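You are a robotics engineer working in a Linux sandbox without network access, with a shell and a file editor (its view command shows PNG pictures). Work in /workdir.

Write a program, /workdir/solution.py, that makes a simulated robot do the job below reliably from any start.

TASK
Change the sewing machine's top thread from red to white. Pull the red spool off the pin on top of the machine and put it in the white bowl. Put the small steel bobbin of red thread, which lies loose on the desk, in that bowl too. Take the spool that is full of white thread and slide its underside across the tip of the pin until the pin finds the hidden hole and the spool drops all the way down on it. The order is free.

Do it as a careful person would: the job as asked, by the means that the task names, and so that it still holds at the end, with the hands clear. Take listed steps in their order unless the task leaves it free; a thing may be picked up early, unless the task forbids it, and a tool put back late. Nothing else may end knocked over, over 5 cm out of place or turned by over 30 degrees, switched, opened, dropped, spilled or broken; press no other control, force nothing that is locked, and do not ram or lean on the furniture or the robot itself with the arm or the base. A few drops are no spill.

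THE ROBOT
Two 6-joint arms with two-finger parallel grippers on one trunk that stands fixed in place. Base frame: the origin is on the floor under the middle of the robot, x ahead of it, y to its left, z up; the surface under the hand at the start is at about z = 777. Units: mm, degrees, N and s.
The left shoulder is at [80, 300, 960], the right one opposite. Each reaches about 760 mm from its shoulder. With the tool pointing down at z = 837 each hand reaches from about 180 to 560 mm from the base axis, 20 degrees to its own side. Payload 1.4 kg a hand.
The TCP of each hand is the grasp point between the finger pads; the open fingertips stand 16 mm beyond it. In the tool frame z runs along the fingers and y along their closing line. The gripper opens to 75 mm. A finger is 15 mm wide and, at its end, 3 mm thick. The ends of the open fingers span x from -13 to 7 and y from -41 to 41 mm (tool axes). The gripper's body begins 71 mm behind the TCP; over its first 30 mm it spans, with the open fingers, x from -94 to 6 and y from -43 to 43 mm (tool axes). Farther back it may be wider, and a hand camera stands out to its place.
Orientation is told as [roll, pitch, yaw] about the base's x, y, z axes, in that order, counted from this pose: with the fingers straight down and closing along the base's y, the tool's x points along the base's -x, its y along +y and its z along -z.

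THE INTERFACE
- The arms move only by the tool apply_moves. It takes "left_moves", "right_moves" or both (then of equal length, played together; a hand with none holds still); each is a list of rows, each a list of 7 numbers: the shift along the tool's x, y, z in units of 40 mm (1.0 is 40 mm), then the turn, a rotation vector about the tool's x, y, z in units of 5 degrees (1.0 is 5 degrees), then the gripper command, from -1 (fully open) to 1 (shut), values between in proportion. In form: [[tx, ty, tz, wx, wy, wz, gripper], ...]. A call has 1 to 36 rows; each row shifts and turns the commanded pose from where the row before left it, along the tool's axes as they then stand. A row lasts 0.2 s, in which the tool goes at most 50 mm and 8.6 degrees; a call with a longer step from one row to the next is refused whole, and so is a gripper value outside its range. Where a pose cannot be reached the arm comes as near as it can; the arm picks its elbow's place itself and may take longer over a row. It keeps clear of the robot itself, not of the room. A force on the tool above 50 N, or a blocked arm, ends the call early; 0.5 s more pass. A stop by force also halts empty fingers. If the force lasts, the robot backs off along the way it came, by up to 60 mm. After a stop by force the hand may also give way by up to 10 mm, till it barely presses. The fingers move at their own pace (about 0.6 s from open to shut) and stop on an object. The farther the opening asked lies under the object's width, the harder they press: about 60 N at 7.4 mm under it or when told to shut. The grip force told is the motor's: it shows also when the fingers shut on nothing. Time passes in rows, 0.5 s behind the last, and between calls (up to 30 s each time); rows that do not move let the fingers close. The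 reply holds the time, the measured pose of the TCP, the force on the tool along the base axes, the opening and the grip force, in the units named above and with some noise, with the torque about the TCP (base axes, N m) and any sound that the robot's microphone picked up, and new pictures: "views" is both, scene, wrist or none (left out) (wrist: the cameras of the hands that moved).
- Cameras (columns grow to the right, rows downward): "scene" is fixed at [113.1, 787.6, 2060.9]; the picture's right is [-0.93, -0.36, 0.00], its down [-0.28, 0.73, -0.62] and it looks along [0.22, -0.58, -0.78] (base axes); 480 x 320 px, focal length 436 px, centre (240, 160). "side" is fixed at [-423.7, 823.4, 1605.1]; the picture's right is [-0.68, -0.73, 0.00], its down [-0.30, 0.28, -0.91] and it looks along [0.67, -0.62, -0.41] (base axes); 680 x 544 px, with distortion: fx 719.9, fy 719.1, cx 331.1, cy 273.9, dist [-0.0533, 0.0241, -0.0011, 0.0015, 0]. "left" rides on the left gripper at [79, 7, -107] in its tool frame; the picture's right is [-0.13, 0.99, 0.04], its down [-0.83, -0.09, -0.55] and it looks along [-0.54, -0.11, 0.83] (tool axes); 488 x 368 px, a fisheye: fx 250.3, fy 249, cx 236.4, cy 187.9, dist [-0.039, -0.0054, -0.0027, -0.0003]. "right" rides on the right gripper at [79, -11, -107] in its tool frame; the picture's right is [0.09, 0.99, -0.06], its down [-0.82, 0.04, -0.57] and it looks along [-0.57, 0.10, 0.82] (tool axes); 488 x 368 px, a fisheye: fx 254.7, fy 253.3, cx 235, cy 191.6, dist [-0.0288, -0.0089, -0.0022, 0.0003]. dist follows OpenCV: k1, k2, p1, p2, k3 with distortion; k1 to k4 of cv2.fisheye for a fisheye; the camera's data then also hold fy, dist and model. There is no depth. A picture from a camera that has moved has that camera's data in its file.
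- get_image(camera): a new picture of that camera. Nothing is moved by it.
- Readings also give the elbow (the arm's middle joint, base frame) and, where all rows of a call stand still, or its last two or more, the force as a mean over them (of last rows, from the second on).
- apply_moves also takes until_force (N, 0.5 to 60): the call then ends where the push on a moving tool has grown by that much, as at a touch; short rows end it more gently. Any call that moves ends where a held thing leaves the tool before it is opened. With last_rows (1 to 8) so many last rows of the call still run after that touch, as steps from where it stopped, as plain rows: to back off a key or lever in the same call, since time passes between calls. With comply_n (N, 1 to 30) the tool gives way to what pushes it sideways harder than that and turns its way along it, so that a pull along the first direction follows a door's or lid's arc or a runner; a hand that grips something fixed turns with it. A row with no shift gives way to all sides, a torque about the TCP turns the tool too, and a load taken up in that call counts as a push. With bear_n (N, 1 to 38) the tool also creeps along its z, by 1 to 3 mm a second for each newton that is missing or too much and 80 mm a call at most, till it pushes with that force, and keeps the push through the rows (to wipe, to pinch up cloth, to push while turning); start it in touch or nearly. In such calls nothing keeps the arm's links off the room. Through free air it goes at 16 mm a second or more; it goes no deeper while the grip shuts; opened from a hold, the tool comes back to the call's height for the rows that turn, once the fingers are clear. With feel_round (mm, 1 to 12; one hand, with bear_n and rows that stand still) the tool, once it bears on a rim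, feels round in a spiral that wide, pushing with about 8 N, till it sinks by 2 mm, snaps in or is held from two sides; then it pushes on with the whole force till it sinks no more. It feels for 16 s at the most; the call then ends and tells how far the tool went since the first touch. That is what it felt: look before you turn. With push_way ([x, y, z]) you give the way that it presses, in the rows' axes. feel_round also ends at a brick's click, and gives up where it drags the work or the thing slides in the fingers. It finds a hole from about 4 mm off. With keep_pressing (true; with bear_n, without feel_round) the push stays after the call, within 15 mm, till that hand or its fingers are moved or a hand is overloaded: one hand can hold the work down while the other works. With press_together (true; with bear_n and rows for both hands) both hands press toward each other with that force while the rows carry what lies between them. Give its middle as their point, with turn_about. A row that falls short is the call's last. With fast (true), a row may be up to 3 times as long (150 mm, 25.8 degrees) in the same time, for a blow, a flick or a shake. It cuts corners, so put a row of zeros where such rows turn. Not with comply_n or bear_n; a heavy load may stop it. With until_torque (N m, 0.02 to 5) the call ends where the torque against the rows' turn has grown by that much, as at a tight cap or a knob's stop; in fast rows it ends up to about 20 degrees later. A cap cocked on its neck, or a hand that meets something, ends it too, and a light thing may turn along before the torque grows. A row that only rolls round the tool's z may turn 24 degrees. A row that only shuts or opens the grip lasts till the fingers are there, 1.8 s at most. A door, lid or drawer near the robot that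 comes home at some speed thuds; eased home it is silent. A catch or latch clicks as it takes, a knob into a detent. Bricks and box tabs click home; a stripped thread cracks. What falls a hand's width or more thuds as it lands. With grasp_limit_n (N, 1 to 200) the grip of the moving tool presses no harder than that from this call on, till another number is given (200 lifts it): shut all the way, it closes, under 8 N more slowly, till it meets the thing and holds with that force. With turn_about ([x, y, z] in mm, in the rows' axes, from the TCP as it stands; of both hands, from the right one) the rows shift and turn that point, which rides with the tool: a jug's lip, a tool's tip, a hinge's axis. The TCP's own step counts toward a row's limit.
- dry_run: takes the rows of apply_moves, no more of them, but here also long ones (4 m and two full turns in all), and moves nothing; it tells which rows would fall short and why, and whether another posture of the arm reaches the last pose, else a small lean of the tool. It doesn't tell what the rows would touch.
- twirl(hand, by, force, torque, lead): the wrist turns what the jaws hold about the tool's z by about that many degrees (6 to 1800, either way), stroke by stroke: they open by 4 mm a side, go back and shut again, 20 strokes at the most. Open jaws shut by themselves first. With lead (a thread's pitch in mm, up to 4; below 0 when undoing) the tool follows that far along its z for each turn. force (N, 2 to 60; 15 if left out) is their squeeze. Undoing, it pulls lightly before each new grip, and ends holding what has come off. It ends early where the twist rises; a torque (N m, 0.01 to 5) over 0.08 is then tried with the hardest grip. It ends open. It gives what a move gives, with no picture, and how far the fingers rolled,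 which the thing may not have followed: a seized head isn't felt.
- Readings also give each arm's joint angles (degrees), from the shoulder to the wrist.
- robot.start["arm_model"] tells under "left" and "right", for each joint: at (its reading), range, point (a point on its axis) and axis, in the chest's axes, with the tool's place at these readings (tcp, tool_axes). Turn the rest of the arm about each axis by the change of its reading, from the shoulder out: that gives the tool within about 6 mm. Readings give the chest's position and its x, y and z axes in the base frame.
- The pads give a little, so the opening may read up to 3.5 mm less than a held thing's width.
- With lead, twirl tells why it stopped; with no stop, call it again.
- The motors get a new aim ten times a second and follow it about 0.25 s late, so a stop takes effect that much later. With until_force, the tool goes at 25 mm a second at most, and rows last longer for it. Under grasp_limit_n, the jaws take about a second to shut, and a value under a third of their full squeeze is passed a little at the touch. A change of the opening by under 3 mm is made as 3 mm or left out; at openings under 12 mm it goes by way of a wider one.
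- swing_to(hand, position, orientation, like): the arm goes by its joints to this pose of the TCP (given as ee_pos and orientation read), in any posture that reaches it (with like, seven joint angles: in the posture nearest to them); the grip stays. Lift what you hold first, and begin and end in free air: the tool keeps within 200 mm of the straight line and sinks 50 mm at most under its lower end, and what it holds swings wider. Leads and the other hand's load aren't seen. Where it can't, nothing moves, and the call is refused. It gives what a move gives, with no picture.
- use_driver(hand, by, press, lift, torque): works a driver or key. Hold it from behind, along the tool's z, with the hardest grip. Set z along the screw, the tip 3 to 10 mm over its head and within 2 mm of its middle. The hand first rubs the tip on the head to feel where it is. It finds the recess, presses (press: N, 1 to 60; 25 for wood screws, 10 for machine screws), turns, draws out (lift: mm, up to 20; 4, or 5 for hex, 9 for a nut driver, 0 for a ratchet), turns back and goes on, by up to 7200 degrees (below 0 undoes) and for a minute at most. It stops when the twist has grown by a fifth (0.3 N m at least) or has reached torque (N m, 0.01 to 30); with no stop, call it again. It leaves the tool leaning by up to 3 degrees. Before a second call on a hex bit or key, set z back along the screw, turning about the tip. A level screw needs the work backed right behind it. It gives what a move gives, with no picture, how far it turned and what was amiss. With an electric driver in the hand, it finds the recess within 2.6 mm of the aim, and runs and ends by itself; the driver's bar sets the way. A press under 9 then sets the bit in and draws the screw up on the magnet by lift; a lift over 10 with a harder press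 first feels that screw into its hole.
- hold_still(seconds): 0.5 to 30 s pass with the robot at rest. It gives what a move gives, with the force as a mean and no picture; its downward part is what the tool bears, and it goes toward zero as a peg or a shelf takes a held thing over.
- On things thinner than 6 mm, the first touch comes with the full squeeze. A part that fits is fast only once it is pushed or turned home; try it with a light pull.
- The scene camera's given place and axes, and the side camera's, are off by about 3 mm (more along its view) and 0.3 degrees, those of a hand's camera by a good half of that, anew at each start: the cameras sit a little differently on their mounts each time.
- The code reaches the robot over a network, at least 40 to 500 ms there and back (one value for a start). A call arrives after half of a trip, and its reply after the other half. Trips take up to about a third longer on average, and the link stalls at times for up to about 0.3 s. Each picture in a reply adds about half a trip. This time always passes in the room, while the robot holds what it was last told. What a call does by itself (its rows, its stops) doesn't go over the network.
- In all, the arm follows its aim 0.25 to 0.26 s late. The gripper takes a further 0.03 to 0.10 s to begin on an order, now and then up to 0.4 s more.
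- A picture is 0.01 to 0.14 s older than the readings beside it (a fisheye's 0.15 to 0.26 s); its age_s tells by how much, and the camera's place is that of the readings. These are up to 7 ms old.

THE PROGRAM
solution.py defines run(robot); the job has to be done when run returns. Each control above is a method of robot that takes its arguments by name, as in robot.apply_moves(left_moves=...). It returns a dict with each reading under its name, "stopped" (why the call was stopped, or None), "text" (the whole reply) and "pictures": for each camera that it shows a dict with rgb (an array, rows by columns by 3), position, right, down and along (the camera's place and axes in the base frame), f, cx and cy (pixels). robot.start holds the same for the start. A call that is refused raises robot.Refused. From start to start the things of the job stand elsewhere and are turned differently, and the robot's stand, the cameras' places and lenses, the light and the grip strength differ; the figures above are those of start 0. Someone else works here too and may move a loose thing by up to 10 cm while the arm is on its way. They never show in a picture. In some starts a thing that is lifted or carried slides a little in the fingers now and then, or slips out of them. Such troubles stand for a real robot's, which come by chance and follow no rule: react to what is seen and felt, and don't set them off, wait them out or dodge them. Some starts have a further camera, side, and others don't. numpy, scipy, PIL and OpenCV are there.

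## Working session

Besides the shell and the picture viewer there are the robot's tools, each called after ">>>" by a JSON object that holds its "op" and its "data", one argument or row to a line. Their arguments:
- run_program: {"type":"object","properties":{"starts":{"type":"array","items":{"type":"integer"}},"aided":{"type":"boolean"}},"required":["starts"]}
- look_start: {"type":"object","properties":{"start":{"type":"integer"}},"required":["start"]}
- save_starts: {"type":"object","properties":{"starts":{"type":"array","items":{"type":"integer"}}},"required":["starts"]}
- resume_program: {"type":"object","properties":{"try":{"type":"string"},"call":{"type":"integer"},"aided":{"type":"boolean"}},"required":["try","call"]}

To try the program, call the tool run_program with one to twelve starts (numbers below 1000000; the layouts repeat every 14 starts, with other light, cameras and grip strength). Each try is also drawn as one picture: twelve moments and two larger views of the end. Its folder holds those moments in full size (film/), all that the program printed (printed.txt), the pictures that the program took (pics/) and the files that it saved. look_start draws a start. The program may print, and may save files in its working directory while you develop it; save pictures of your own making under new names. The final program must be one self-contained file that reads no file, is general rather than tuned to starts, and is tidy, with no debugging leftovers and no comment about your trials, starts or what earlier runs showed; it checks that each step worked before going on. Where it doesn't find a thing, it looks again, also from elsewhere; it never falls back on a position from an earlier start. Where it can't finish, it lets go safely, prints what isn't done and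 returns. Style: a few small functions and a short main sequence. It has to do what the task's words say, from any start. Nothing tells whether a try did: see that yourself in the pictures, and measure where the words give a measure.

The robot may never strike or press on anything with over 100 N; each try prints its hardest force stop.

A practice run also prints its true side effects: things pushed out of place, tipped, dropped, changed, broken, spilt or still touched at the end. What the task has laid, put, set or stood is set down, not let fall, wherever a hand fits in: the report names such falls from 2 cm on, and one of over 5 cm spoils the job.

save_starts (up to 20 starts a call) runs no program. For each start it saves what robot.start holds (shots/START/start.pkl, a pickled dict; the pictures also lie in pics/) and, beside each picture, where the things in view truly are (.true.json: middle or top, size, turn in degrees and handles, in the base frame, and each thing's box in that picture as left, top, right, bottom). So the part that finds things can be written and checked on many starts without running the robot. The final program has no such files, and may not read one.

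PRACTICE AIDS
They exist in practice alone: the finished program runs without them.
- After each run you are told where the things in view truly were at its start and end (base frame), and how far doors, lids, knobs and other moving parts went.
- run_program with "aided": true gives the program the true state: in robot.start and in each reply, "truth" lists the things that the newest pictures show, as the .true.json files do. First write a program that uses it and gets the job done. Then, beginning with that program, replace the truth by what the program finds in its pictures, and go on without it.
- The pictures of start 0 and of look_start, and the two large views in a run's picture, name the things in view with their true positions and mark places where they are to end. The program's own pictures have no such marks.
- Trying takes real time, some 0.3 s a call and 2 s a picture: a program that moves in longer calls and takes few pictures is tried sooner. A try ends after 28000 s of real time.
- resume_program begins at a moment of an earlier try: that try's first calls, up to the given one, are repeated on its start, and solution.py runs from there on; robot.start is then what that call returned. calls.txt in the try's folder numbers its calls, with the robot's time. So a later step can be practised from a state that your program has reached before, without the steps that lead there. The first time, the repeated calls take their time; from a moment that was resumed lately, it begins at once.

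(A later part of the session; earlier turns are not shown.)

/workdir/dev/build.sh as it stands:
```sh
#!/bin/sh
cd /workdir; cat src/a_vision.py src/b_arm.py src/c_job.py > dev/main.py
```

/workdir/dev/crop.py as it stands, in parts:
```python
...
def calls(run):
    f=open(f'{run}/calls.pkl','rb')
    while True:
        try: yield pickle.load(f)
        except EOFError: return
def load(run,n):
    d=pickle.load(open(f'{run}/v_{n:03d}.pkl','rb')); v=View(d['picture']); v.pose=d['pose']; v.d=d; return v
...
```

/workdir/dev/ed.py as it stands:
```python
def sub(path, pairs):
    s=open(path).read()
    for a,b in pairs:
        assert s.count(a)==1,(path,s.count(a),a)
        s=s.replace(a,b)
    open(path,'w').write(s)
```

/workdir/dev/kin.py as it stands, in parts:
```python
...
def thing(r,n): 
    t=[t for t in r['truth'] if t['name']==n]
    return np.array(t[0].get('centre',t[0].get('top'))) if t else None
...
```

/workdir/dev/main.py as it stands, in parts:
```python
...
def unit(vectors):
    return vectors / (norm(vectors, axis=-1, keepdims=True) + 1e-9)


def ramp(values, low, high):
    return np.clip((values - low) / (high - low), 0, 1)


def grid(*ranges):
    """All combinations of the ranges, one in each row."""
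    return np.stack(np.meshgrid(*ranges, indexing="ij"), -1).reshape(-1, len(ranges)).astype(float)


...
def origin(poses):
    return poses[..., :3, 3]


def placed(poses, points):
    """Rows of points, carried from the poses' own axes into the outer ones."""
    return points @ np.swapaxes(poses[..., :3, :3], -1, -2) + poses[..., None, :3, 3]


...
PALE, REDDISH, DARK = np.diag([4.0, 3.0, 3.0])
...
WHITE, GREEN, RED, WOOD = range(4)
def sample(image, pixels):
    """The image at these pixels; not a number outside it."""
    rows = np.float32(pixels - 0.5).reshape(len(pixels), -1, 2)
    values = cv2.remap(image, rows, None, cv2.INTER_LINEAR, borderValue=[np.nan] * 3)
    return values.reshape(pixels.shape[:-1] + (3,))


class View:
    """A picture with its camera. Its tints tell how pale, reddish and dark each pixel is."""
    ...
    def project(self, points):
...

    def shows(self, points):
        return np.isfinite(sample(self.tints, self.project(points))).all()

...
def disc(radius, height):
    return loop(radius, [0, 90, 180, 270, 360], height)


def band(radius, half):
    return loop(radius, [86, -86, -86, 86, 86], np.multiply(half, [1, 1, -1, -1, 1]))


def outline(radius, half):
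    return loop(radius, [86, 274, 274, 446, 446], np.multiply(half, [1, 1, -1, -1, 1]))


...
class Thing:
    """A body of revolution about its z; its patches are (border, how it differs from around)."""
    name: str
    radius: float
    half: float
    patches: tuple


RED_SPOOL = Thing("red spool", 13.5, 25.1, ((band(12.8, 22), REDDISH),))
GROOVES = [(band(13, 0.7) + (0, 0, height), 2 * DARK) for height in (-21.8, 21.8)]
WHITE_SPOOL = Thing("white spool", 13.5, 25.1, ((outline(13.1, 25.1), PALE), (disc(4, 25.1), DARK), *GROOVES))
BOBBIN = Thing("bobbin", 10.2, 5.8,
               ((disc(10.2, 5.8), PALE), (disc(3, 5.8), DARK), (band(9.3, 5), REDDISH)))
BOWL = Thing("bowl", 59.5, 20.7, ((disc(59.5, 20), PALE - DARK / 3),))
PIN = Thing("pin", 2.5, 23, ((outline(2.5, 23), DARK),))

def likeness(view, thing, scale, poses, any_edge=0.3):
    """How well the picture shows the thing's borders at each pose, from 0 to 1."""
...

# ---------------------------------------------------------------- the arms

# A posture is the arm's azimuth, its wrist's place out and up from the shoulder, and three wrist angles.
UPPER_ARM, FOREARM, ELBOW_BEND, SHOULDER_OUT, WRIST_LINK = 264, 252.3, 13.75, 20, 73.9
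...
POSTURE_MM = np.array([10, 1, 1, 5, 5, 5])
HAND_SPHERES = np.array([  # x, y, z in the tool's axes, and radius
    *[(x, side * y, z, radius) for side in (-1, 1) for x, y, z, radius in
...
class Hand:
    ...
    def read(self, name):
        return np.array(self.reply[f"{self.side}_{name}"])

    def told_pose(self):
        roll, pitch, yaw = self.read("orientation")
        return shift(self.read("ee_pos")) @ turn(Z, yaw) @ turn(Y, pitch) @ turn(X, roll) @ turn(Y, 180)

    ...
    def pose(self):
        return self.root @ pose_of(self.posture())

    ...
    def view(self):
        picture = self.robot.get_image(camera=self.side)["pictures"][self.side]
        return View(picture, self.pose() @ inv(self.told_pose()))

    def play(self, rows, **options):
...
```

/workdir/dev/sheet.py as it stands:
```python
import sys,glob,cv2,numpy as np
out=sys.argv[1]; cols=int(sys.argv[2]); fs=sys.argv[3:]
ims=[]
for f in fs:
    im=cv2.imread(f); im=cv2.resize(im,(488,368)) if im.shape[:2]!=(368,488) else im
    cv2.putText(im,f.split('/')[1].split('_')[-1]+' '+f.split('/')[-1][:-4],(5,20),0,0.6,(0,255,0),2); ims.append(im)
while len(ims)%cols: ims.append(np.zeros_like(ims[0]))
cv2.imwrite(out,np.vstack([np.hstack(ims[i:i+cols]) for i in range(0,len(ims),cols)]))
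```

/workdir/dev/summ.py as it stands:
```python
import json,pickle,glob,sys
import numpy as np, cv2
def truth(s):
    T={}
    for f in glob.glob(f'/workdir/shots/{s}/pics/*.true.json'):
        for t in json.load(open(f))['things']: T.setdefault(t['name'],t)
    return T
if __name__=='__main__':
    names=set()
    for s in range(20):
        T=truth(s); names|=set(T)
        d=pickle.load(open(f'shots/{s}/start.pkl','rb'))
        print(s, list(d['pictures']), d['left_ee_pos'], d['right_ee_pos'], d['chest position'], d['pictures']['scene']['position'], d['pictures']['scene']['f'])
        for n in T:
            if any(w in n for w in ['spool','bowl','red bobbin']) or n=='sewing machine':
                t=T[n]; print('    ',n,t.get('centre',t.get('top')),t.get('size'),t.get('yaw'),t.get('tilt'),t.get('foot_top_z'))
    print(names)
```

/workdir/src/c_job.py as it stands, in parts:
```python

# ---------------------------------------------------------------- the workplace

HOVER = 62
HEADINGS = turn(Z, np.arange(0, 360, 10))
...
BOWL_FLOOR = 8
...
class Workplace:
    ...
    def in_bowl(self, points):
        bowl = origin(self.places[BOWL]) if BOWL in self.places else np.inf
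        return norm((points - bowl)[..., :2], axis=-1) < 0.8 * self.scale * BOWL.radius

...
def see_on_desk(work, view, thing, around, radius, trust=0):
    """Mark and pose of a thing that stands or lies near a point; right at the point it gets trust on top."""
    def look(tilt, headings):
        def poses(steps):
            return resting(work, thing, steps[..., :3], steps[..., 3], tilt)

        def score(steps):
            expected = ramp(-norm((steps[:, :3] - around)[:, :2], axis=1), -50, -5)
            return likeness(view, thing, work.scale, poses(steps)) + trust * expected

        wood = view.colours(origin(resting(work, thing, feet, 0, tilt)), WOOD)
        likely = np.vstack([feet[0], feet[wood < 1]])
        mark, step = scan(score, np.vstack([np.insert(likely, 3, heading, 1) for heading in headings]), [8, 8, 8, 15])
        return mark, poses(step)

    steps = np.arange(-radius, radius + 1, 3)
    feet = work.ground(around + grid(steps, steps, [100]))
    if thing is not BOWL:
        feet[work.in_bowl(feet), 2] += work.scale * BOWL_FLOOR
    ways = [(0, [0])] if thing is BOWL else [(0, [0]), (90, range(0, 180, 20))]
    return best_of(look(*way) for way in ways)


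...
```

```bash
cd /workdir && python3 dev/sheet.py dev/s.png 3 runs/023_start32/o_020.png runs/023_start32/o_021.png runs/023_start32/o_032.png runs/023_start32/o_037.png runs/023_start32/o_022.png runs/023_start32/o_023.png; grep -n "put_on_pin" runs/023_start41/log.txt | head; awk '/put_on_pin/{p=1} p' runs/023_start41/log.txt | grep -v STATE | sed 's/  */ /g' | cut -c1-230 | head -120
```

```text
127:  265  put_on_pin white spool
152:  318  put_on_pin white spool
242:  500  put_on_pin white spool
261:  548  put_on_pin white spool
 265 put_on_pin white spool
 265 fetch white spool
 265 grip? 0.00 r [615.8 -76.1 819.1] tilt 0 hd -1
 265 grip? 0.11 r [612.7 -77.1 817.7] tilt 45 hd 19
 265 pick white spool
 265 grip? 0.11 r [612.7 -77.1 817.7] tilt 45 hd 19
 274 move r [612.7 -77.1 879.7] tilt 45 hd 19 err [0.8 0.5 1.6] F [-1.1 -0.2 0.8] gap 52.1
 274 desk v34 white spool 0.65 [618.8 -74.9 805.7] tilt 0 hd -15 off [3. 1.2] dz -2.6
 274 grip? 0.18 r [615.6 -75.8 816.4] tilt 45 hd 15
 279 move r [615.6 -75.8 847.4] tilt 45 hd 15 err [1.5 0.4 1.7] F [5.5 2.4 1.5] gap 52.1
 279 desk v35 white spool 0.57 [619.8 -74.5 803.7] tilt 0 hd 15 off [1. 0.4] dz -4.7
 279 grip? 0.22 r [616.7 -75.3 814.4] tilt 45 hd 15
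 283 move r [616.7 -75.3 814.4] tilt 45 hd 15 err [ 0.3 -0.1 1.1] F [-1.2 -0.6 1.5] gap 52.1
 286 grip r 0 gap 27.3 46.3
 288 INJECT drop
 293 TROUBLE move injected
 293 recover
 296 grip r 52 gap 51.4 0.1
 298 move r [615.8 -76.6 928.3] tilt 44 hd 15 err [ 0.2 0.3 -5.9] F [-5.4 -2. -3.7] gap 51.4
 302 fit v36 white spool 0.11 off [-0.4 -0. 0.7] turn 3.1 dist 309
 302 desk v36 white spool 0.19 [ 789.1 -164.8 1100.2] tilt 90 hd 93 off [26.1 28.9] dz 304.1
 318 desk v37 white spool 0.37 [ 569.4 -477. 812.2] tilt 90 hd 144 off [14. 19.6] dz 16.1
 318 desk v38 white spool 0.54 [ 567.6 -122. 796.4] tilt 90 hd 24 off [ -7. 151.8] dz 0.4
 318 desk v39 white spool 0.52 [ 566.7 -111.1 797.7] tilt 90 hd 23 off [-26.9 -60.1] dz 1.7
 318 desk v40 white spool 0.43 [714.1 319.1 793.1] tilt 90 hd 7 off [101.4 147.4] dz -2.9
 318 put_on_pin white spool
 318 fetch white spool
 318 grip? 0.00 r [ 578.6 -117.2 796.4] tilt 90 hd 24
 318 grip? 0.25 r [ 572.9 -119.7 800.8] tilt 20 hd 24
 318 pick white spool
 318 grip? 0.25 r [ 572.9 -119.7 800.8] tilt 20 hd 24
 330 move r [ 572.5 -119.9 863.9] tilt 22 hd 24 err [-0.4 -0.3 -3.2] F [0. 0.1 0.9] gap 51.4
 330 desk v41 white spool 0.67 [ 571.1 -114.7 795.6] tilt 90 hd 22 off [3.5 7.3] dz -0.4
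 330 grip? 0.41 r [ 576.5 -112.5 799.9] tilt 20 hd 22
 334 move r [ 575.8 -112.8 863.6] tilt 24 hd 22 err [ 0.6 -2.5 -0.6] F [-3.9 -3.1 -2.2] gap 51.4
 334 desk v42 white spool 0.71 [ 572.6 -110.4 792.3] tilt 90 hd 22 off [1.5 4.3] dz -3.7
 334 grip? 0.38 r [ 577.6 -108.3 796.5] tilt 25 hd 22
 338 move r [ 577.6 -108.3 827.5] tilt 25 hd 22 err [ 0.2 -0.6 -4.2] F [ 5.9 1.2 -0.4] gap 51.4
 338 desk v43 white spool 0.69 [ 568.9 -112.1 792.9] tilt 90 hd 22 off [-3.6 -1.7] dz -3.1
 338 grip? 0.40 r [ 574. -110. 797.1] tilt 25 hd 22
 343 move r [ 574. -110. 797.1] tilt 25 hd 22 err [-0.5 -0.2 -3.1] F [ 4. 1.4 -1.1] gap 51.4
 346 grip r 0 gap 25.9 45.8
 350 move r [ 574. -110. 859.1] tilt 25 hd 22 err [ 1.2 -0.3 -2.1] F [ 2.4 1.8 -2. ] gap 25.9
 350 fit v44 white spool 0.57 off [ 0.1 0.2 -0.6] turn -0.1 dist 137
 350 goal 0.00 [ 758.8 -193.6 1119. ] tilt 65 hd -5
 350 goal 0.25 [ 506.2 -331.8 800.3] tilt 25 hd -1
 356 move r [ 506.2 -331.8 862.3] tilt 25 hd -1 err [-0.2 0.2 0. ] F [ 4.5 0.1 -0.7] gap 25.9
 356 goal 0.50 [ 506.2 -331.8 800.3] tilt 25 hd -1
 359 move r [ 506.2 -331.8 831.3] tilt 25 hd -1 err [-0.2 0.7 -0.4] F [-0.4 -0.1 1.5] gap 25.9
 359 goal 0.49 [ 506.2 -331.8 800.3] tilt 25 hd -1
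 361 move r [ 506.2 -331.8 800.3] tilt 25 hd -1 err [-0.3 0.2 -0.4] F [-0.2 0.4 2.1] gap 25.9
 361 let_go
 364 grip r 41.9 gap 42.0 0.0
 368 move r [ 506.1 -330.6 862.3] tilt 25 hd -1 err [-0. 0.2 0. ] F [ 2.3 0.6 -0.8] gap 42.0
 370 grip r 52 gap 51.8 0.0
 370 grip? 0.27 r [ 507.5 -331.6 800.7] tilt 0 hd -0
 370 pick white spool
 370 grip? 0.27 r [ 507.5 -331.6 800.7] tilt 0 hd -0
 376 move r [ 507.5 -331.6 863. ] tilt 1 hd -0 err [-0.2 0. 0.2] F [-3.1 0.1 0.4] gap 51.8
 376 desk v45 white spool 0.68 [ 503.1 -329.4 788.1] tilt 90 hd -2 off [3. 2.2] dz -8.0
 376 grip? 0.33 r [ 510.5 -329.6 792.7] tilt 0 hd -2
 381 move r [ 510.5 -329.6 855. ] tilt 1 hd -2 err [ 1.4 -0.3 1.6] F [ 5.7 -0.9 2. ] gap 51.8
 381 desk v46 white spool 0.68 [ 503.3 -328.9 788.2] tilt 90 hd -2 off [0.2 0.4] dz -7.8
 381 grip? 0.35 r [ 510.7 -329.1 792.9] tilt 0 hd -2
 385 move r [ 510.7 -329.1 823.9] tilt 0 hd -2 err [-1. 0.5 -1.2] F [-13.6 0.7 -1.3] gap 51.8
 385 desk v47 white spool 0.69 [ 500.5 -329.6 788. ] tilt 90 hd -2 off [-2.8 -0.7] dz -8.0
 385 grip? 0.35 r [ 507.9 -329.8 792.7] tilt 0 hd -2
 389 move r [ 507.9 -329.8 792.7] tilt 0 hd -2 err [-1.2 0.9 -1.8] F [12.5 -0.3 -0.2] gap 51.8
 392 grip r 0 gap 25.9 46.2
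 396 move r [ 507.9 -329.8 854.7] tilt 0 hd -2 err [-0.7 -0.2 -0.8] F [-3.9 -0.7 -1.1] gap 25.9
 396 fit v48 white spool 0.51 off [-0.8 -0. 1. ] turn 0.1 dist 139
 396 goal 0.24 [ 759.2 -193.4 1119.3] tilt 90 hd -5
 396 goal 0.24 [ 759.2 -193.4 1119.3] tilt 90 hd -5
 403 goal 0.32 [ 759.2 -193.4 1119.3] tilt 90 hd -5
 405 move r [ 756.8 -204.7 1187.9] tilt 80 hd -5 err [-0.8 1.7 0.3] F [-2.3 -0.9 -2.1] gap 25.9
 405 fit v49 white spool 0.45 off [0.2 0.6 0.7] turn -0.2 dist 140
 405 goal 0.36 [ 759. -194. 1118.6] tilt 90 hd -5
 408 move r [ 750. -199.7 1174.3] tilt 82 hd -5 err [ 1. -0.8 -0.6] F [-0.1 -1. -0.7] gap 25.9
 408 fit v50 pin 0.56 off [-2.2 -4.6 7. ] turn 0.4 dist 115
 409 sway 7.1 went 4.2
 409 fit v51 pin 0.56 off [-2.7 -4.6 7. ] turn 0.5 dist 117
 411 sway 4.1 went 7.4
 411 fit v52 pin 0.57 off [-1.7 -3.1 6.8] turn 0.7 dist 119
 412 sway -2.9 went 1.5
 412 fit v53 pin 0.57 off [ 0.1 -2.1 6.8] turn 0.6 dist 120
 414 sway -3.3 went 2.3
 414 fit v54 pin 0.57 off [ 1.7 -1.8 7. ] turn 0.7 dist 120
 415 sway -2.8 went 0.2
 415 fit v55 pin 0.57 off [ 2.1 -2.2 7. ] turn 0.5 dist 120
 417 sway -2.9 went 0.9
 417 fit v56 pin 0.56 off [ 2.7 -2.3 6.7] turn 0.4 dist 119
 418 sway -2.6 went 3.3
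 418 fit v57 pin 0.56 off [ 2.2 -3.3 7. ] turn 0.4 dist 118
 418 slide from [-1.4 -0.7 -2.5] true centre [ 1.6 -2.4 81. ] 173 posture [ 11.7 439.7 242.4 81.9 16.3 -2. ]
 439 move r [ 763.4 -194.7 1155.7] tilt 81 hd -5 err [-0.4 -1.5 2.1] F [-14.5 -2.2 -4.8] gap 25.9
 443 slid True 0,0,-4 0,1,-4 0,1,-4 0,0,-4 1,0,-4 3,0,-4 4,0,-4 5,-1,-4 6,-1,-4 7,0,-4 8,0,-4 13,-1,-29 13,4,-17 12,-8,-16 13,-4,-16 [4.3 0.3 2.9]
 443 goal 0.37 [ 759. -194. 1118.6] tilt 90 hd -5
 446 move r [ 767.7 -197.8 1129.6] tilt 88 hd -5 err [ 0.2 -2.6 -2. ] F [9.1 1.8 2.3] gap 25.9
 446 let_go
 449 grip r 41.9 gap 42.0 0.0
 452 move r [ 762.3 -201. 1191. ] tilt 78 hd -6 err [ 0.6 -1.1 3.2] F [5.7 2.4 0.9] gap 42.0
 455 grip r 52 gap 51.8 0.1
 459 fit v58 white spool 0.18 off [ 6. 0.7 -0.1] turn 1.1 dist 310
 459 desk v58 white spool 0.26 [ 770.3 -205.1 1112.5] tilt 0 hd 14 off [ 7.3 -11.4] dz 304.1
 462 fit v59 white spool 0.19 off [ 6. 1.4 -0.1] turn 1.4 dist 311
 462 desk v59 white spool 0.27 [ 769.4 -205.4 1112.6] tilt 0 hd 4 off [ 6.3 -11.6] dz 304.2
 478 desk v60 white spool 0.37 [ 573.9 -478.1 807.7] tilt 90 hd 145 off [18.5 18.5] dz 11.6
 478 desk v61 white spool 0.38 [ 579.2 -425.6 812.5] tilt 90 hd 154 off [ 4.7 -151.7] dz 16.5
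 478 desk v62 white spool 0.39 [680.3 -70. 798.8] tilt 90 hd 82 off [ 86.7 -18.9] dz 2.8
 478 desk v63 white spool 0.43 [714.1 319.8 793.9] tilt 90 hd 3 off [101.4 148. ] dz -2.1
 500 desk v64 white spool 0.39 [ 629.4 -413.4 806.5] tilt 90 hd 33 off [74. 83.2] dz 10.5
 500 desk v65 white spool 0.37 [ 443.5 -100.5 796.1] tilt 90 hd 76 off [-131. 173.3] dz 0.1
 500 desk v66 white spool 0.41 [687.2 68.9 871.9] tilt 90 hd 7 off [ 93.6 119.9] dz 75.8
 500 desk v67 white spool 0.47 [609.9 323.2 796.6] tilt 90 hd 175 off [ -2.8 151.4] dz 0.6
 500 put_on_pin white spool
 500 fetch white spool
 500 grip? 0.00 r [597.9 324.2 796.6] tilt 90 hd 175
 500 grip? 0.00 r [597.9 324.2 796.6] tilt 90 hd 175
 500 pick white spool
 500 grip? 0.00 r [597.9 324.2 796.6] tilt 90 hd 175
```

View /workdir/dev/s.png

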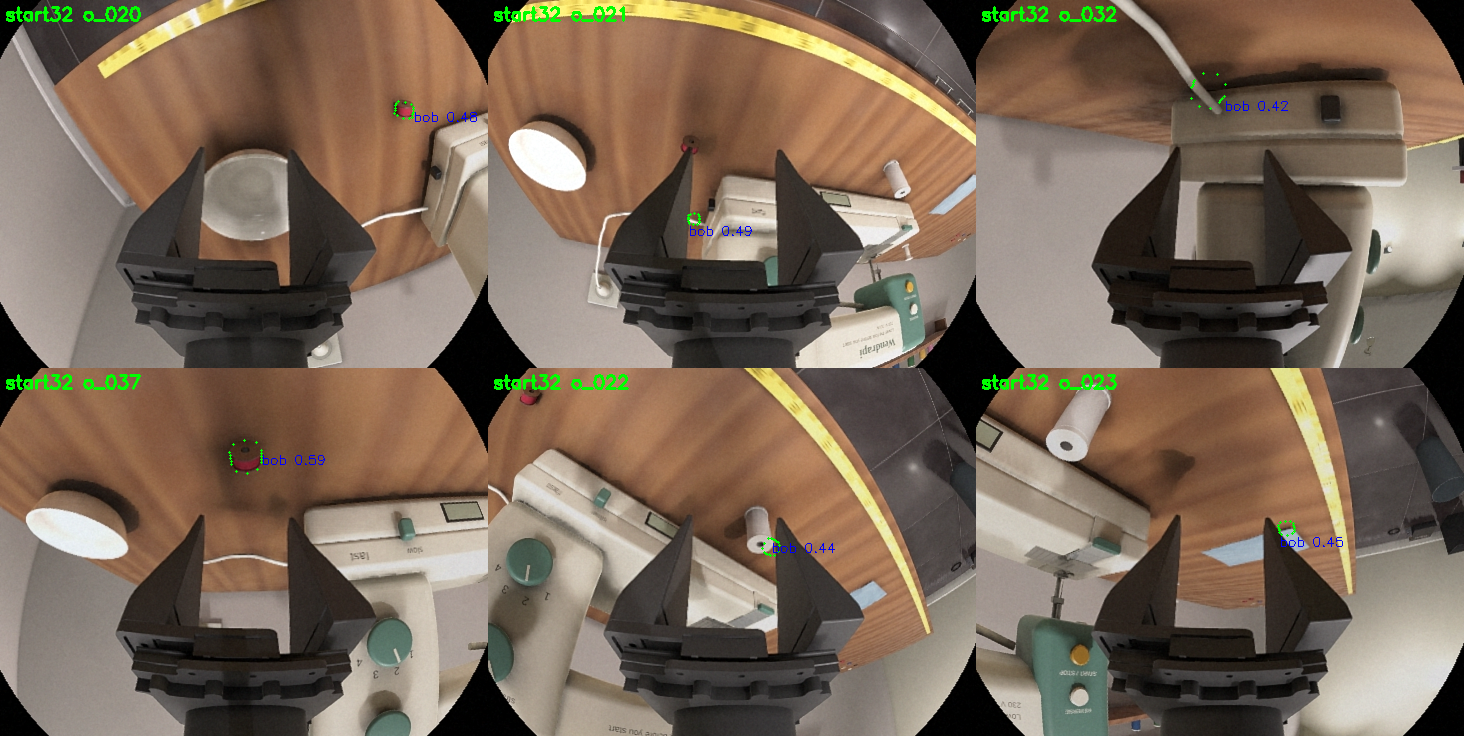

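```bash
cd /workdir; cat dev/t_desk.py; ls runs | tr '\n' ' '; grep -n "" runs/022_start16/trace.txt | tail -22 | cut -c1-200 | sed 's/  */ /g'
```

```text
"""t_desk.py module run-glob... : marks of hits and false findings of see_on_desk (no trust)."""
import sys,pickle,glob,importlib; sys.path.insert(0,'/workdir/dev')
import numpy as np
from crop import calls
from summ import truth
M=importlib.import_module(sys.argv[1])
np.set_printoptions(precision=2,suppress=True,linewidth=200)
NAME={'bowl':'button bowl','bobbin':'red bobbin','white spool':'white thread spool','red spool':'red thread spool'}
TH={t.name:t for t in (M.RED_SPOOL,M.WHITE_SPOOL,M.BOBBIN,M.BOWL)}
def one(a):
    run,c=a; d=pickle.load(open(f'{run}/v_{c[1]:03d}.pkl','rb')); v=M.View(d['picture']); v.pose=d['pose']
    w=M.Workplace.__new__(M.Workplace); w.seat,w.scale=d['seat'],d['scale']
    off=M.origin(w.seat)-truth(int(run.split('start')[1])%14)['red thread spool']['centre']
    w.places={M.BOWL:M.shift(d['truth']['button bowl']['centre']+off)}
    m,p=M.see_on_desk(w,v,TH[c[2]],c[4],max(c[5],129)); e=M.origin(p)-off-d['truth'][NAME[c[2]]]['centre']
    return c[2],'survey' if c[5]>150 else 'near',f'{run[-10:]}:{c[1]}',m,e,(run,c[1],w.scale,p)
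if __name__=='__main__':
    from multiprocessing import Pool
    A=[]
    for g in sys.argv[2:]:
        for run in sorted(glob.glob('/workdir/runs/'+g)):
            C=[c for c in calls(run) if c[0]=='desk' and c[5]>100]; A+=[(run,c) for c in C[:45]]
    R=Pool(2).map(one,A); pickle.dump(R,open('/tmp/desk.pkl','wb'))
    for t in TH:
        for k in ('survey','near'):
            r=[x for x in R if x[:2]==(t,k)]; hit=[x for x in r if np.linalg.norm(x[4])<20]; bad=[x for x in r if np.linalg.norm(x[4])>=20]
            if not r: continue
            hit.sort(key=lambda x:x[3]); bad.sort(key=lambda x:-x[3]); E=np.array([x[4] for x in hit])
            print(t,k,len(hit),'hits low',[f'{x[2]} {x[3]:.2f}' for x in hit[:3]],f'med {hit[len(hit)//2][3]:.2f} dz {E[:,2].mean():.1f}+-{E[:,2].std():.1f}' if hit else '','|',len(bad),'false',[f'{x[2]} {x[3]:.2f}' for x in bad[:3]])
002_start0 003_start0 004_start0 004_start10 004_start3 005_start0 010_start0 010_start3 011_start0 011_start3 012_start0 012_start3 013_start3 014_start3 015_start3 016_start0 016_start1 016_start12 016_start13 016_start2 016_start9 017_start1 017_start13 018_start1 018_start13 018_start2 018_start9 019_start1 020_start4 020_start5 020_start6 020_start7 021_start10 021_start11 021_start5 021_start6 021_start8 021_start9 022_start0 022_start15 022_start16 022_start17 022_start23 022_start26 022_start27 023_start28 023_start32 023_start35 023_start41 118:154 262 r 2 aim [ -7.9 398.9 270.3 92.5 18.2 -2. ] lag [ 0.1 7.8 -11.4 3.3 0. -0.1] tcp [ 5. 0.5 -24.8] F [-4.5 -0.4 -0.4]
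119:155 263 r 2 aim [ -7.9 400.1 269.1 92.5 18.2 -2. ] lag [ 0.1 8.8 -12.5 3.3 0. -0.1] tcp [ 6.1 0.8 -25.9] F [-7.3 0.7 -0.2]
120:156 264 r 2 aim [ -7.9 401.3 267.9 92.5 18.2 -2. ] lag [ 0.1 9.8 -13.6 3.4 0.1 -0.1] tcp [ 6.9 1.1 -27.3] F [-1.3 -0.1 3.1]
121:157 265 r 2 aim [ -7.9 402.5 266.7 92.5 18.2 -2. ] lag [ 0.1 10.5 -14.4 3.4 0.1 -0.1] tcp [ 7.6 1.2 -28.3] F [-6. 0.4 -0.5]
122:158 266 r 2 aim [ -7.9 403.7 265.5 92.5 18.2 -2. ] lag [ 0.1 10.8 -14.5 3.6 0.1 -0.1] tcp [ 7.8 1.1 -29.1] F [-7. 0.2 -0.2]
123:159 267 r 2 aim [ -7.9 404.9 264.3 92.5 18.2 -2. ] lag [ 0.1 11.1 -15. 3.8 0.1 -0.2] tcp [ 7.9 0.9 -30.5] F [-5.4 -0.1 0.8]
124:160 268 r 2 aim [ -7.9 406.1 263.1 92.5 18.2 -2. ] lag [ 0.1 10.7 -14.9 4.2 0.1 -0.1] tcp [ 7.3 1. -31.8] F [-8.4 -0.7 0.1]
125:161 268 r 2 aim [ -7.9 407.3 261.9 92.5 18.2 -2. ] lag [ 0.2 5.9 -8. 2.7 0.2 -0.1] tcp [ 3.7 2.2 -18.7] F [-8. 0.7 -2. ]
126:162 270 r 2 aim [ -8.1 401.3 259.4 89.9 18. -1.9] lag [ 0. -3.7 7.7 -2.1 0. -0.1] tcp [-2. 0.3 16.1] F [8.6 0.4 3.2]
127:163 270 r 2 aim [ -8.1 399.5 263.1 88.9 18. -2. ] lag [ 0.1 -5. 10.6 -2.8 0.1 -0.2] tcp [-2.8 0.4 22.1] F [ 1.3 -0.4 -1.3]
128:164 272 r 4 aim [ -7. 399.5 263.1 88.9 18. -2. ] lag [ 0.7 -4.5 9.9 -2.4 -0.2 -0.2] tcp [-1.9 9. 19.7] F [ 4.5 -1.4 0.3]
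129:165 273 r 5 aim [ -9.1 399.5 263.1 88.9 18. -2. ] lag [-0.7 -4.1 9. -1.8 0.2 -0.2] tcp [-3.6 -8.7 16.5] F [2.8 1.9 0. ]
130:166 275 r 4 aim [ -8.1 399.5 263.1 88.9 18. -2. ] lag [ 0. -3.9 8.5 -1.9 0. -0.2] tcp [-2.5 0.2 16.1] F [4.3 0.3 0.1]
131:167 277 r 8 aim [ -8.4 416.4 282.3 99.6 17.7 0.1] lag [ 0. 3.9 -0.2 1. 0. -0. ] tcp [ 2.4 -0.1 -4.1] F [ 0.1 -0.2 0.7]
132:168 278 r 1 aim [ -8.4 412.5 282.5 98.6 17.7 0.2] lag [ 0. -1.1 4.3 -0.4 0.1 -0. ] tcp [-0.6 -0.1 5.9] F [-4.8 1. -2.9]
133:169 279 r 3 aim [ -8.4 412.5 282.5 98.6 17.7 0.2] lag [ 0. -0.9 4.3 -0.3 0.2 -0.2] tcp [-0.6 -0.1 5.7] F [3.7 0.4 0.8]
134:170 281 r 7 aim [ -7.9 401.2 302.9 89.7 18.3 -2.6] lag [ 0.2 -3. 6. -1.2 0.4 -0.7] tcp [-2.3 1. 11. ] F [13.9 -0. 6.5]
135:171 282 r 2 aim [ -7.8 399.1 307.2 88.8 18.6 -3.1] lag [ 0.3 -3. 7.9 -0.9 0.7 -0.5] tcp [-2.9 0.6 11.6] F [ 5.3 -1.4 1.5]
136:172 283 r 2 aim [ -8. 402.1 299.3 89.7 17.9 -2.6] lag [ 0. -1. 2.8 -0.3 0. -0.2] tcp [-0.8 0.2 3.9] F [8.7 0.2 5.7]
137:173 284 r 3 aim [ -8. 402.1 299.3 89.7 17.9 -2.6] lag [ 0. -1. 3.1 -0.4 0. -0.1] tcp [-0.7 0.1 4.6] F [ 1. -0.9 0. ]
138:174 289 r 16 aim [-12.9 328.7 361.3 115.7 -0.9 -2.6] lag [ 0.4 4.4 0.8 0.5 0.4 -0.3] tcp [ 3.2 2.6 -0.9] F [-8.7 -0.3 -7.4]
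139:176 292 r 8 aim [-10. 150. 370. 131.7 -0.8 -2.6] lag [ 0.5 -0.2 0.9 0.6 0.6 0.1] tcp [-2.3 1.3 -0.9] F [ 0.2 -2.6 0.2]
```

```bash
cd /workdir && cat > dev/t_red.py <<'E'
import sys,pickle,glob; sys.path.insert(0,'/workdir/dev')
import numpy as np
from crop import calls
from summ import truth
import main as M
np.set_printoptions(precision=2,suppress=True,linewidth=200)
R=[]
for run in sorted(glob.glob('/workdir/runs/02[0-3]*')):
    for c in calls(run):
        if c[0]!='desk' or c[2]!='bobbin': continue
        d=pickle.load(open(f'{run}/v_{c[1]:03d}.pkl','rb')); v=M.View(d['picture']); v.pose=d['pose']
        off=M.origin(d['seat'])-truth(int(run.split('start')[1])%14)['red thread spool']['centre']
        m,p=c[6]; e=np.linalg.norm(M.origin(p)-off-d['truth']['red bobbin']['centre'])
        pts=M.placed(p,d['scale']*M.disc(9.3,0))
        t=M.sample(v.tints,v.project(pts))
        wood=np.median(v.tints[v.tints[...,0]<-0.3],0)
        R.append((run[-11:],c[1],m,e<20,np.nanmax(t[:,1]),np.nanmax(t[:,1]+t[:,0]),np.nanmax(t[:,1]+0.55*t[:,0]),wood,c[5]))
for k in (4,5,6):
    h=sorted([r for r in R if r[3]],key=lambda r:r[k]); f=sorted([r for r in R if not r[3]],key=lambda r:-r[k])
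    print(k,len(h),'hit',np.percentile([r[k] for r in h],[0,2,5,10,50]),len(f),'false',np.percentile([r[k] for r in f],[50,80,90,95,100]))
print([(r[0],r[1],round(r[2],2),round(r[6],2)) for r in h[:8]]); print([(r[0],r[1],round(r[2],2),round(r[6],2)) for r in f[:8]])
print(np.percentile([r[7] for r in R],[0,10,50,90,100],axis=0))
E
python3 dev/t_red.py 2>&1 | sed 's/np.float[0-9]*//g'
```

```text
4 135 hit [0.17 0.24 0.39 0.54 0.73] 87 false [0.26 0.31 0.32 0.38 0.65]
5 135 hit [-0.1  -0.07 -0.06 -0.05  0.1 ] 87 false [0.04 0.09 0.14 0.19 0.2 ]
6 135 hit [0.03 0.1  0.17 0.23 0.39] 87 false [0.03 0.05 0.07 0.09 0.3 ]
[('/021_start9', 25, (0.46), (0.03)), ('022_start17', 27, (0.49), (0.09)), ('023_start28', 34, (0.5), (0.09)), ('022_start26', 11, (0.58), (0.1)), ('022_start17', 18, (0.56), (0.13)), ('022_start15', 27, (0.49), (0.13)), ('022_start23', 30, (0.56), (0.16)), ('021_start11', 16, (0.6), (0.17))]
[('022_start26', 15, (0.69), (0.3)), ('023_start41', 28, (0.58), (0.27)), ('021_start10', 25, (0.6), (0.2)), ('/021_start8', 18, (0.43), (0.11)), ('/020_start7', 18, (0.41), (0.1)), ('/022_start0', 20, (0.42), (0.09)), ('023_start35', 27, (0.36), (0.08)), ('/022_start0', 19, (0.36), (0.07))]
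[[-0.66  0.18 -5.18]
 [-0.56  0.21 -4.95]
 [-0.48  0.25 -4.82]
 [-0.39  0.3  -4.69]
 [-0.34  0.38 -4.36]]
```

```bash
cd /workdir && python3 - <<'E'
import pickle,cv2,numpy as np,sys
sys.path.insert(0,'dev')
import main as M
from crop import calls
T=[]
for run,n in [('021_start9',25),('022_start17',27),('023_start28',34),('022_start15',27),('022_start23',30),('022_start26',11),('022_start17',18),('023_start32',20)]:
    d=pickle.load(open(f'runs/{run}/v_{n:03d}.pkl','rb')); v=M.View(d['picture']); v.pose=d['pose']
    c=[c for c in calls('runs/'+run) if c[0]=='desk' and c[1]==n and c[2]=='bobbin'][0]
    u=v.project(M.origin(c[6][1])[None])[0]
    im=cv2.getRectSubPix(np.ascontiguousarray(d['picture']['rgb'][...,::-1]),(110,110),(float(u[0]),float(u[1])))
    T.append(cv2.resize(im,(330,330),interpolation=cv2.INTER_CUBIC))
cv2.imwrite('dev/s.png',np.vstack([np.hstack(T[:4]),np.hstack(T[4:])]))
E
```

```text
(no output)
```

View /workdir/dev/s.png

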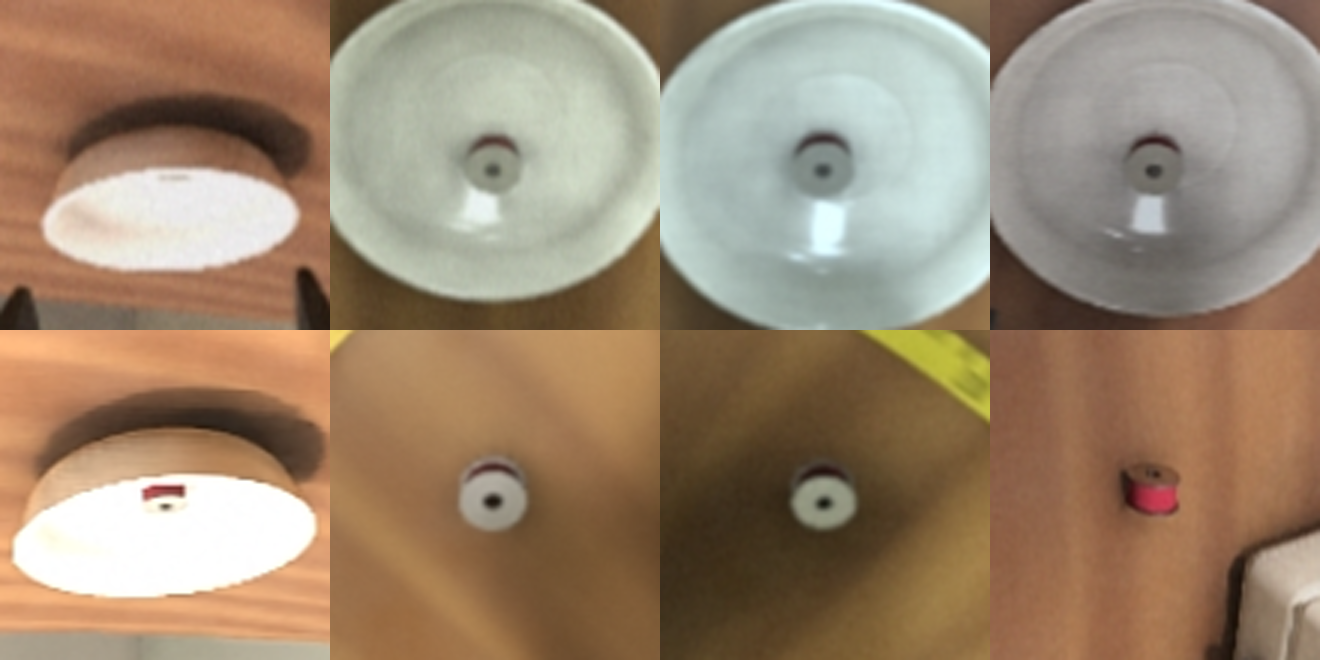

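```bash
cd /workdir && cp dev/main.py dev/old_main.py && python3 - <<'E'
import sys; sys.path.insert(0,'dev')
from ed import sub
sub('src/a_vision.py',[
('''    half: float
    patches: tuple
''','''    half: float
    colour: int
    patches: tuple
'''),
('13.5, 25.1, ((band(12.8, 22), REDDISH),))','13.5, 25.1, RED, ((band(12.8, 22), REDDISH),))'),
('Thing("white spool", 13.5, 25.1, (','Thing("white spool", 13.5, 25.1, WHITE, ('),
('''Thing("bobbin", 10.2, 5.8,
               ((disc''','''Thing("bobbin", 10.2, 5.8, RED, ((disc'''),
('59.5, 20.7, ((','59.5, 20.7, WHITE, (('),
('2.5, 23, ((outline','2.5, 23, WHITE, ((outline'),
])
sub('src/c_job.py',[
('''            expected = ramp(-norm((steps[:, :3] - around)[:, :2], axis=1), -50, -5)
            return likeness(view, thing, work.scale, poses(steps)) + trust * expected
''','''            places, any_edge = poses(steps), np.where(in_bowl(steps[:, None, :3]), 9, 0.3)
            expected = ramp(-norm((steps[:, :3] - around)[:, :2], axis=1), -50, -5)
            colours = view.colours(placed(places, work.scale * disc(0.9 * thing.radius, 0)), thing.colour)
            off_colour = 1 - np.nan_to_num(colours).max(1)
            return likeness(view, thing, work.scale, places, any_edge) + trust * expected - 0.08 * off_colour
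'''),
('''    steps = np.arange(-radius, radius + 1, 3)
''','''    def in_bowl(points):
        return work.in_bowl(points) & (thing is not BOWL)

    steps = np.arange(-radius, radius + 1, 3)
'''),
('''    if thing is not BOWL:
        feet[work.in_bowl(feet), 2] += work.scale * BOWL_FLOOR
''','''    feet[in_bowl(feet), 2] += work.scale * BOWL_FLOOR
'''),
])
E
sh dev/build.sh; sed -i 's/<20\]/<28]/; s/>=20\]/>=28]/; s/hit\[:3\]/hit[:5]/; s/bad\[:3\]/bad[:5]/' dev/t_desk.py; nproc; time python3 dev/t_desk.py main '02[1-3]*' 2>&1 | sed "s/'//g; s/_start/s/g"
```

```text
2
red spool survey 1 hits low [23s32:44 0.66] med 0.66 dz 2.4+-0.0 | 0 false []
red spool near 18 hits low [23s32:45 0.46, 22s27:23 0.57, 23s32:46 0.59, 021s9:41 0.60, 021s6:23 0.61] med 0.66 dz -3.1+-3.4 | 1 false [021s8:32 0.63]
white spool survey 37 hits low [23s41:58 0.26, 23s41:59 0.27, 021s5:17 0.45, 21s11:17 0.45, 22s15:20 0.47] med 0.57 dz 2.5+-4.7 | 49 false [22s16:13 0.51, 23s35:17 0.47, 22s27:13 0.46, 23s35:44 0.46, 021s8:16 0.44]
white spool near 76 hits low [22s15:32 0.34, 021s8:33 0.36, 021s9:43 0.36, 23s41:35 0.39, 021s8:35 0.40] med 0.51 dz -1.7+-3.8 | 4 false [23s35:53 0.44, 23s35:54 0.43, 23s35:52 0.43, 22s15:33 0.33]
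bobbin survey 36 hits low [021s9:35 0.33, 23s32:34 0.41, 23s35:25 0.44, 23s32:28 0.48, 23s32:20 0.48] med 0.59 dz -3.3+-4.5 | 72 false [22s26:10 0.45, 22s16:13 0.45, 23s35:24 0.44, 021s8:16 0.44, 21s11:15 0.44]
bobbin near 79 hits low [23s28:34 0.31, 22s15:27 0.33, 22s17:27 0.33, 23s32:38 0.40, 23s32:39 0.40] med 0.57 dz -2.4+-3.8 | 2 false [021s9:25 0.37, 23s32:32 0.25]
bowl survey 41 hits low [22s23:39 0.31, 22s23:25 0.35, 22s23:20 0.36, 021s8:16 0.41, 22s23:34 0.43] med 0.63 dz 1.4+-3.1 | 51 false [22s16:13 0.51, 021s5:18 0.46, 22s27:13 0.44, 22s23:22 0.41, 22s23:27 0.41]
bowl near 92 hits low [021s9:39 0.33, 22s23:18 0.33, 021s9:23 0.40, 021s9:21 0.43, 22s26:21 0.47] med 0.65 dz 1.0+-3.4 | 7 false [021s9:16 0.44, 021s9:22 0.44, 021s9:24 0.42, 021s9:40 0.40, 22s23:33 0.33]
real	4m46.798s
user	8m30.604s
sys	0m34.793s
```

```bash
cd /workdir && cat > dev/worst2.py <<'E'
import pickle,cv2,numpy as np,sys
sys.path.insert(0,'/workdir/dev')
import main as M
R=pickle.load(open('/tmp/desk.pkl','rb')); TH={t.name:t for t in (M.RED_SPOOL,M.WHITE_SPOOL,M.BOBBIN,M.BOWL)}
def tile(x):
    run,n,s,p=x[5]; d=pickle.load(open(f'{run}/v_{n:03d}.pkl','rb')); v=M.View(d['picture']); v.pose=d['pose']; th=TH[x[0]]
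    u=v.project(M.origin(p)[None])[0]; W=200 if x[0]=='bowl' else 100; k=200/W
    im=cv2.resize(cv2.getRectSubPix(np.ascontiguousarray(d['picture']['rgb'][...,::-1]),(W,W),(float(u[0]),float(u[1]))),(200,200),interpolation=cv2.INTER_CUBIC)
    c=p[:3,3]; a=p[:3,2]; e=v.pose[:3,3]-c; a=a if a@e>0 else -a; y=M.unit(np.cross(a,e)); F=s*np.stack([np.cross(y,a),y,a])
    for q in (v.project(c+M.outline(th.radius,th.half)@F)[::2]-u)*k+100: cv2.circle(im,(int(q[0]),int(q[1])),1,(0,255,0),-1)
    cv2.putText(im,f'{x[2][-10:]} {x[3]:.2f}',(2,12),0,.45,(255,0,0)); return im
rows=[]
for a in sys.argv[1:]:
    t,k,w=a.split(','); r=[x for x in R if x[:2]==(t,k) and (np.linalg.norm(x[4])<28)==(w=='hit')]
    r.sort(key=lambda x:x[3]*(1 if w=='hit' else -1)); T=[tile(x) for x in r[:8]]; rows.append(np.hstack(T+[0*T[0]]*(8-len(T))))
cv2.imwrite('/workdir/dev/s.png',np.vstack(rows))
E
python3 dev/worst2.py bobbin,survey,false "white spool,survey,false" "white spool,survey,hit" bowl,survey,false bowl,near,false "white spool,near,hit"
```

```text
(no output)
```

View /workdir/dev/s.png

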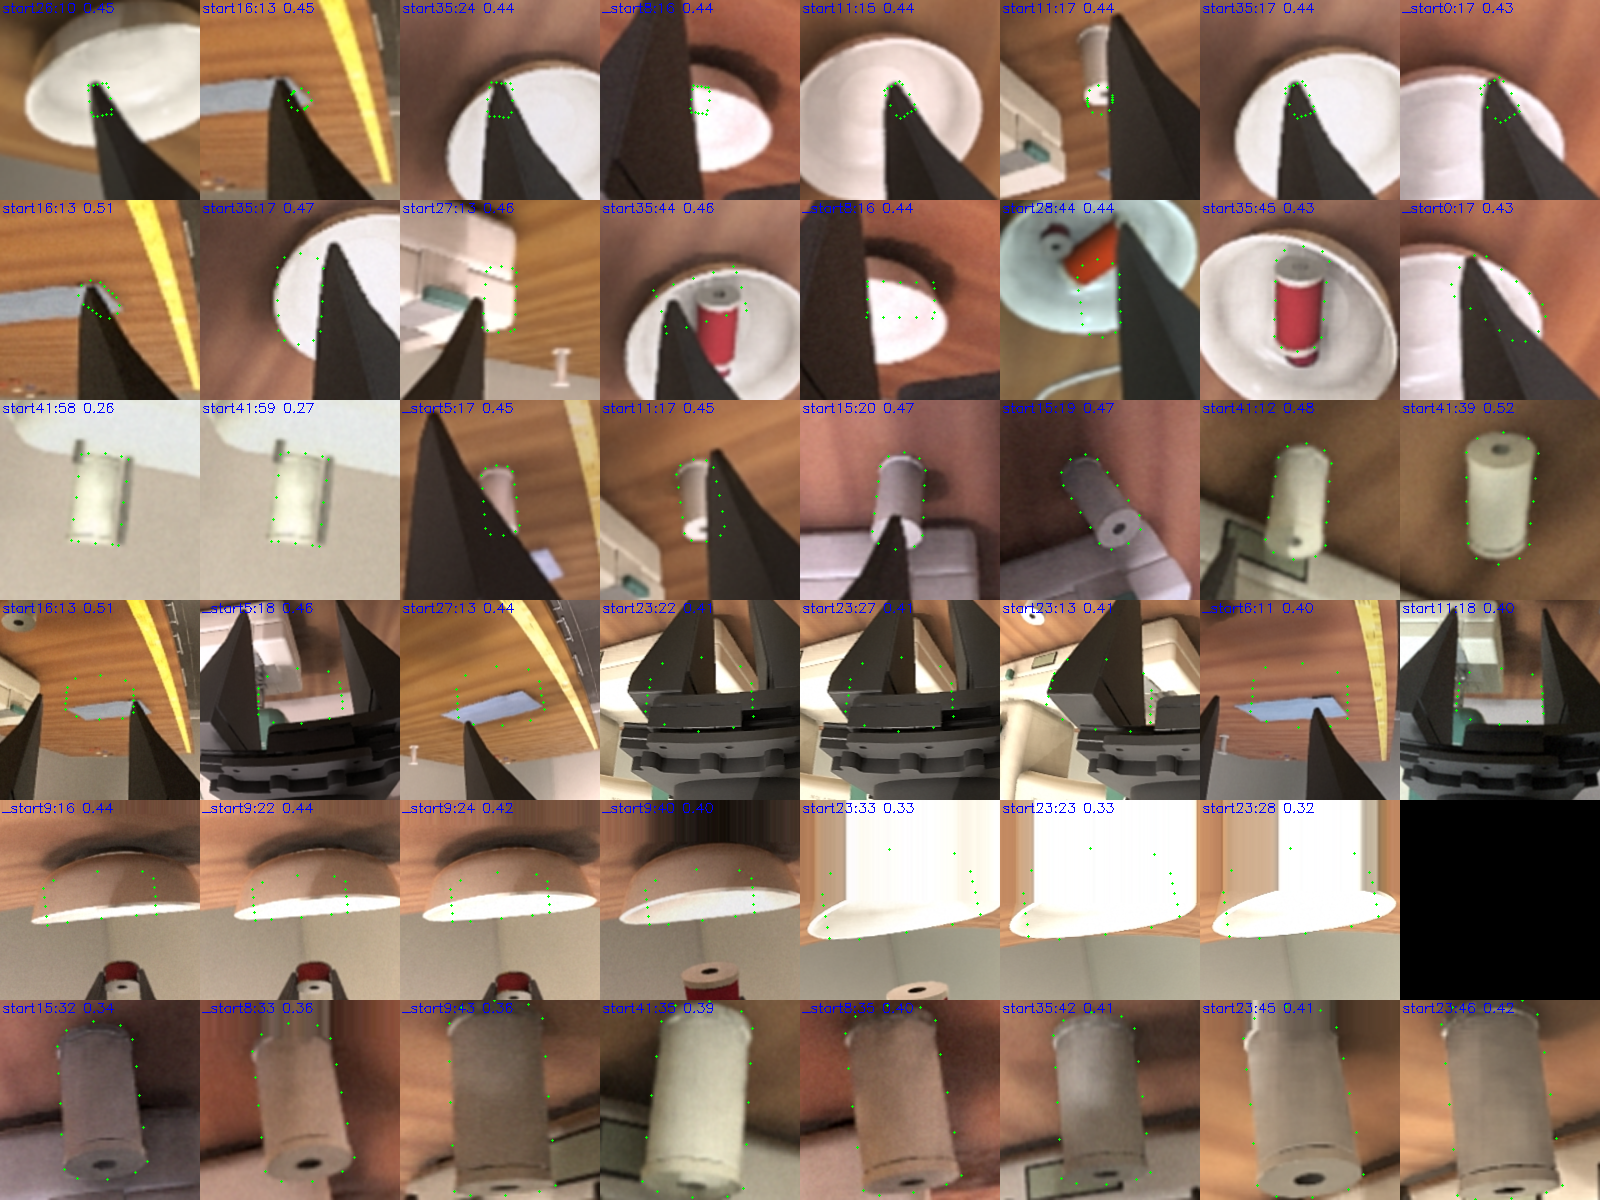

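```bash
cd /workdir && python3 - <<'E'
import sys; sys.path.insert(0,'dev')
from ed import sub
t=open('dev/old_main.py').read()
a=t.index('\n\n# ---------------------------------------------------------------- the arms'); b=t.index('\n\n# ---------------------------------------------------------------- the workplace')
open('src/a_vision.py','w').write(t[:a]); open('src/b_arm.py','w').write(t[a:b]); open('src/c_job.py','w').write(t[b:])
sub('src/a_vision.py',[
('''    def shows(self, points):''','''    def blank_out(self, corners):
        cv2.fillConvexPoly(self.contrasts, cv2.convexHull(np.int32(self.project(corners))), [np.nan] * 3)

    def shows(self, points):''')])
sub('src/b_arm.py',[
('''        picture = self.robot.get_image(camera=self.side)["pictures"][self.side]
        return View(picture, self.pose() @ inv(self.told_pose()))
''','''        """A new view by the hand's camera, with empty fingers blanked out."""
        picture = self.robot.get_image(camera=self.side)["pictures"][self.side]
        view = View(picture, self.pose() @ inv(self.told_pose()))
        for side in () if self.load else (-1, 1):
            view.blank_out(placed(self.pose(), OPEN_FINGER * (1, side, 1)))
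        return view
'''),
('''HAND_SPHERES = ''','''OPEN_FINGER = np.vstack([grid([-9, 7], [24, 32], [18]), grid([-94, 7], [24, 54], [-71])])
HAND_SPHERES = ''')])
E
sh dev/build.sh; diff dev/main.py dev/old_main.py | wc -l; python3 - <<'E'
import pickle,cv2,numpy as np,sys
sys.path.insert(0,'/workdir/dev')
import main as M
T=[]
for run,n in [('021_start9',16),('022_start17',11),('023_start28',17),('022_start15',20),('022_start23',13),('022_start26',11)]:
    d=pickle.load(open(f'/workdir/runs/{run}/v_{n:03d}.pkl','rb')); v=M.View(d['picture']); v.pose=d['pose']
    for s in(-1,1): v.blank_out(M.placed(d['tool'],M.OPEN_FINGER*(1,s,1)))
    im=np.ascontiguousarray(d['picture']['rgb'][...,::-1]); m=np.isnan(v.contrasts[...,0]); im[m]=im[m]*0.7+(0,70,0); T.append(im); print(d['gap'],d['side'])
cv2.imwrite('/workdir/dev/s.png',np.vstack([np.hstack(T[:3]),np.hstack(T[3:])]))
E
```

```text
15
19.8 left
52.1 left
52.1 right
51.9 left
52.0 left
52.1 left
```

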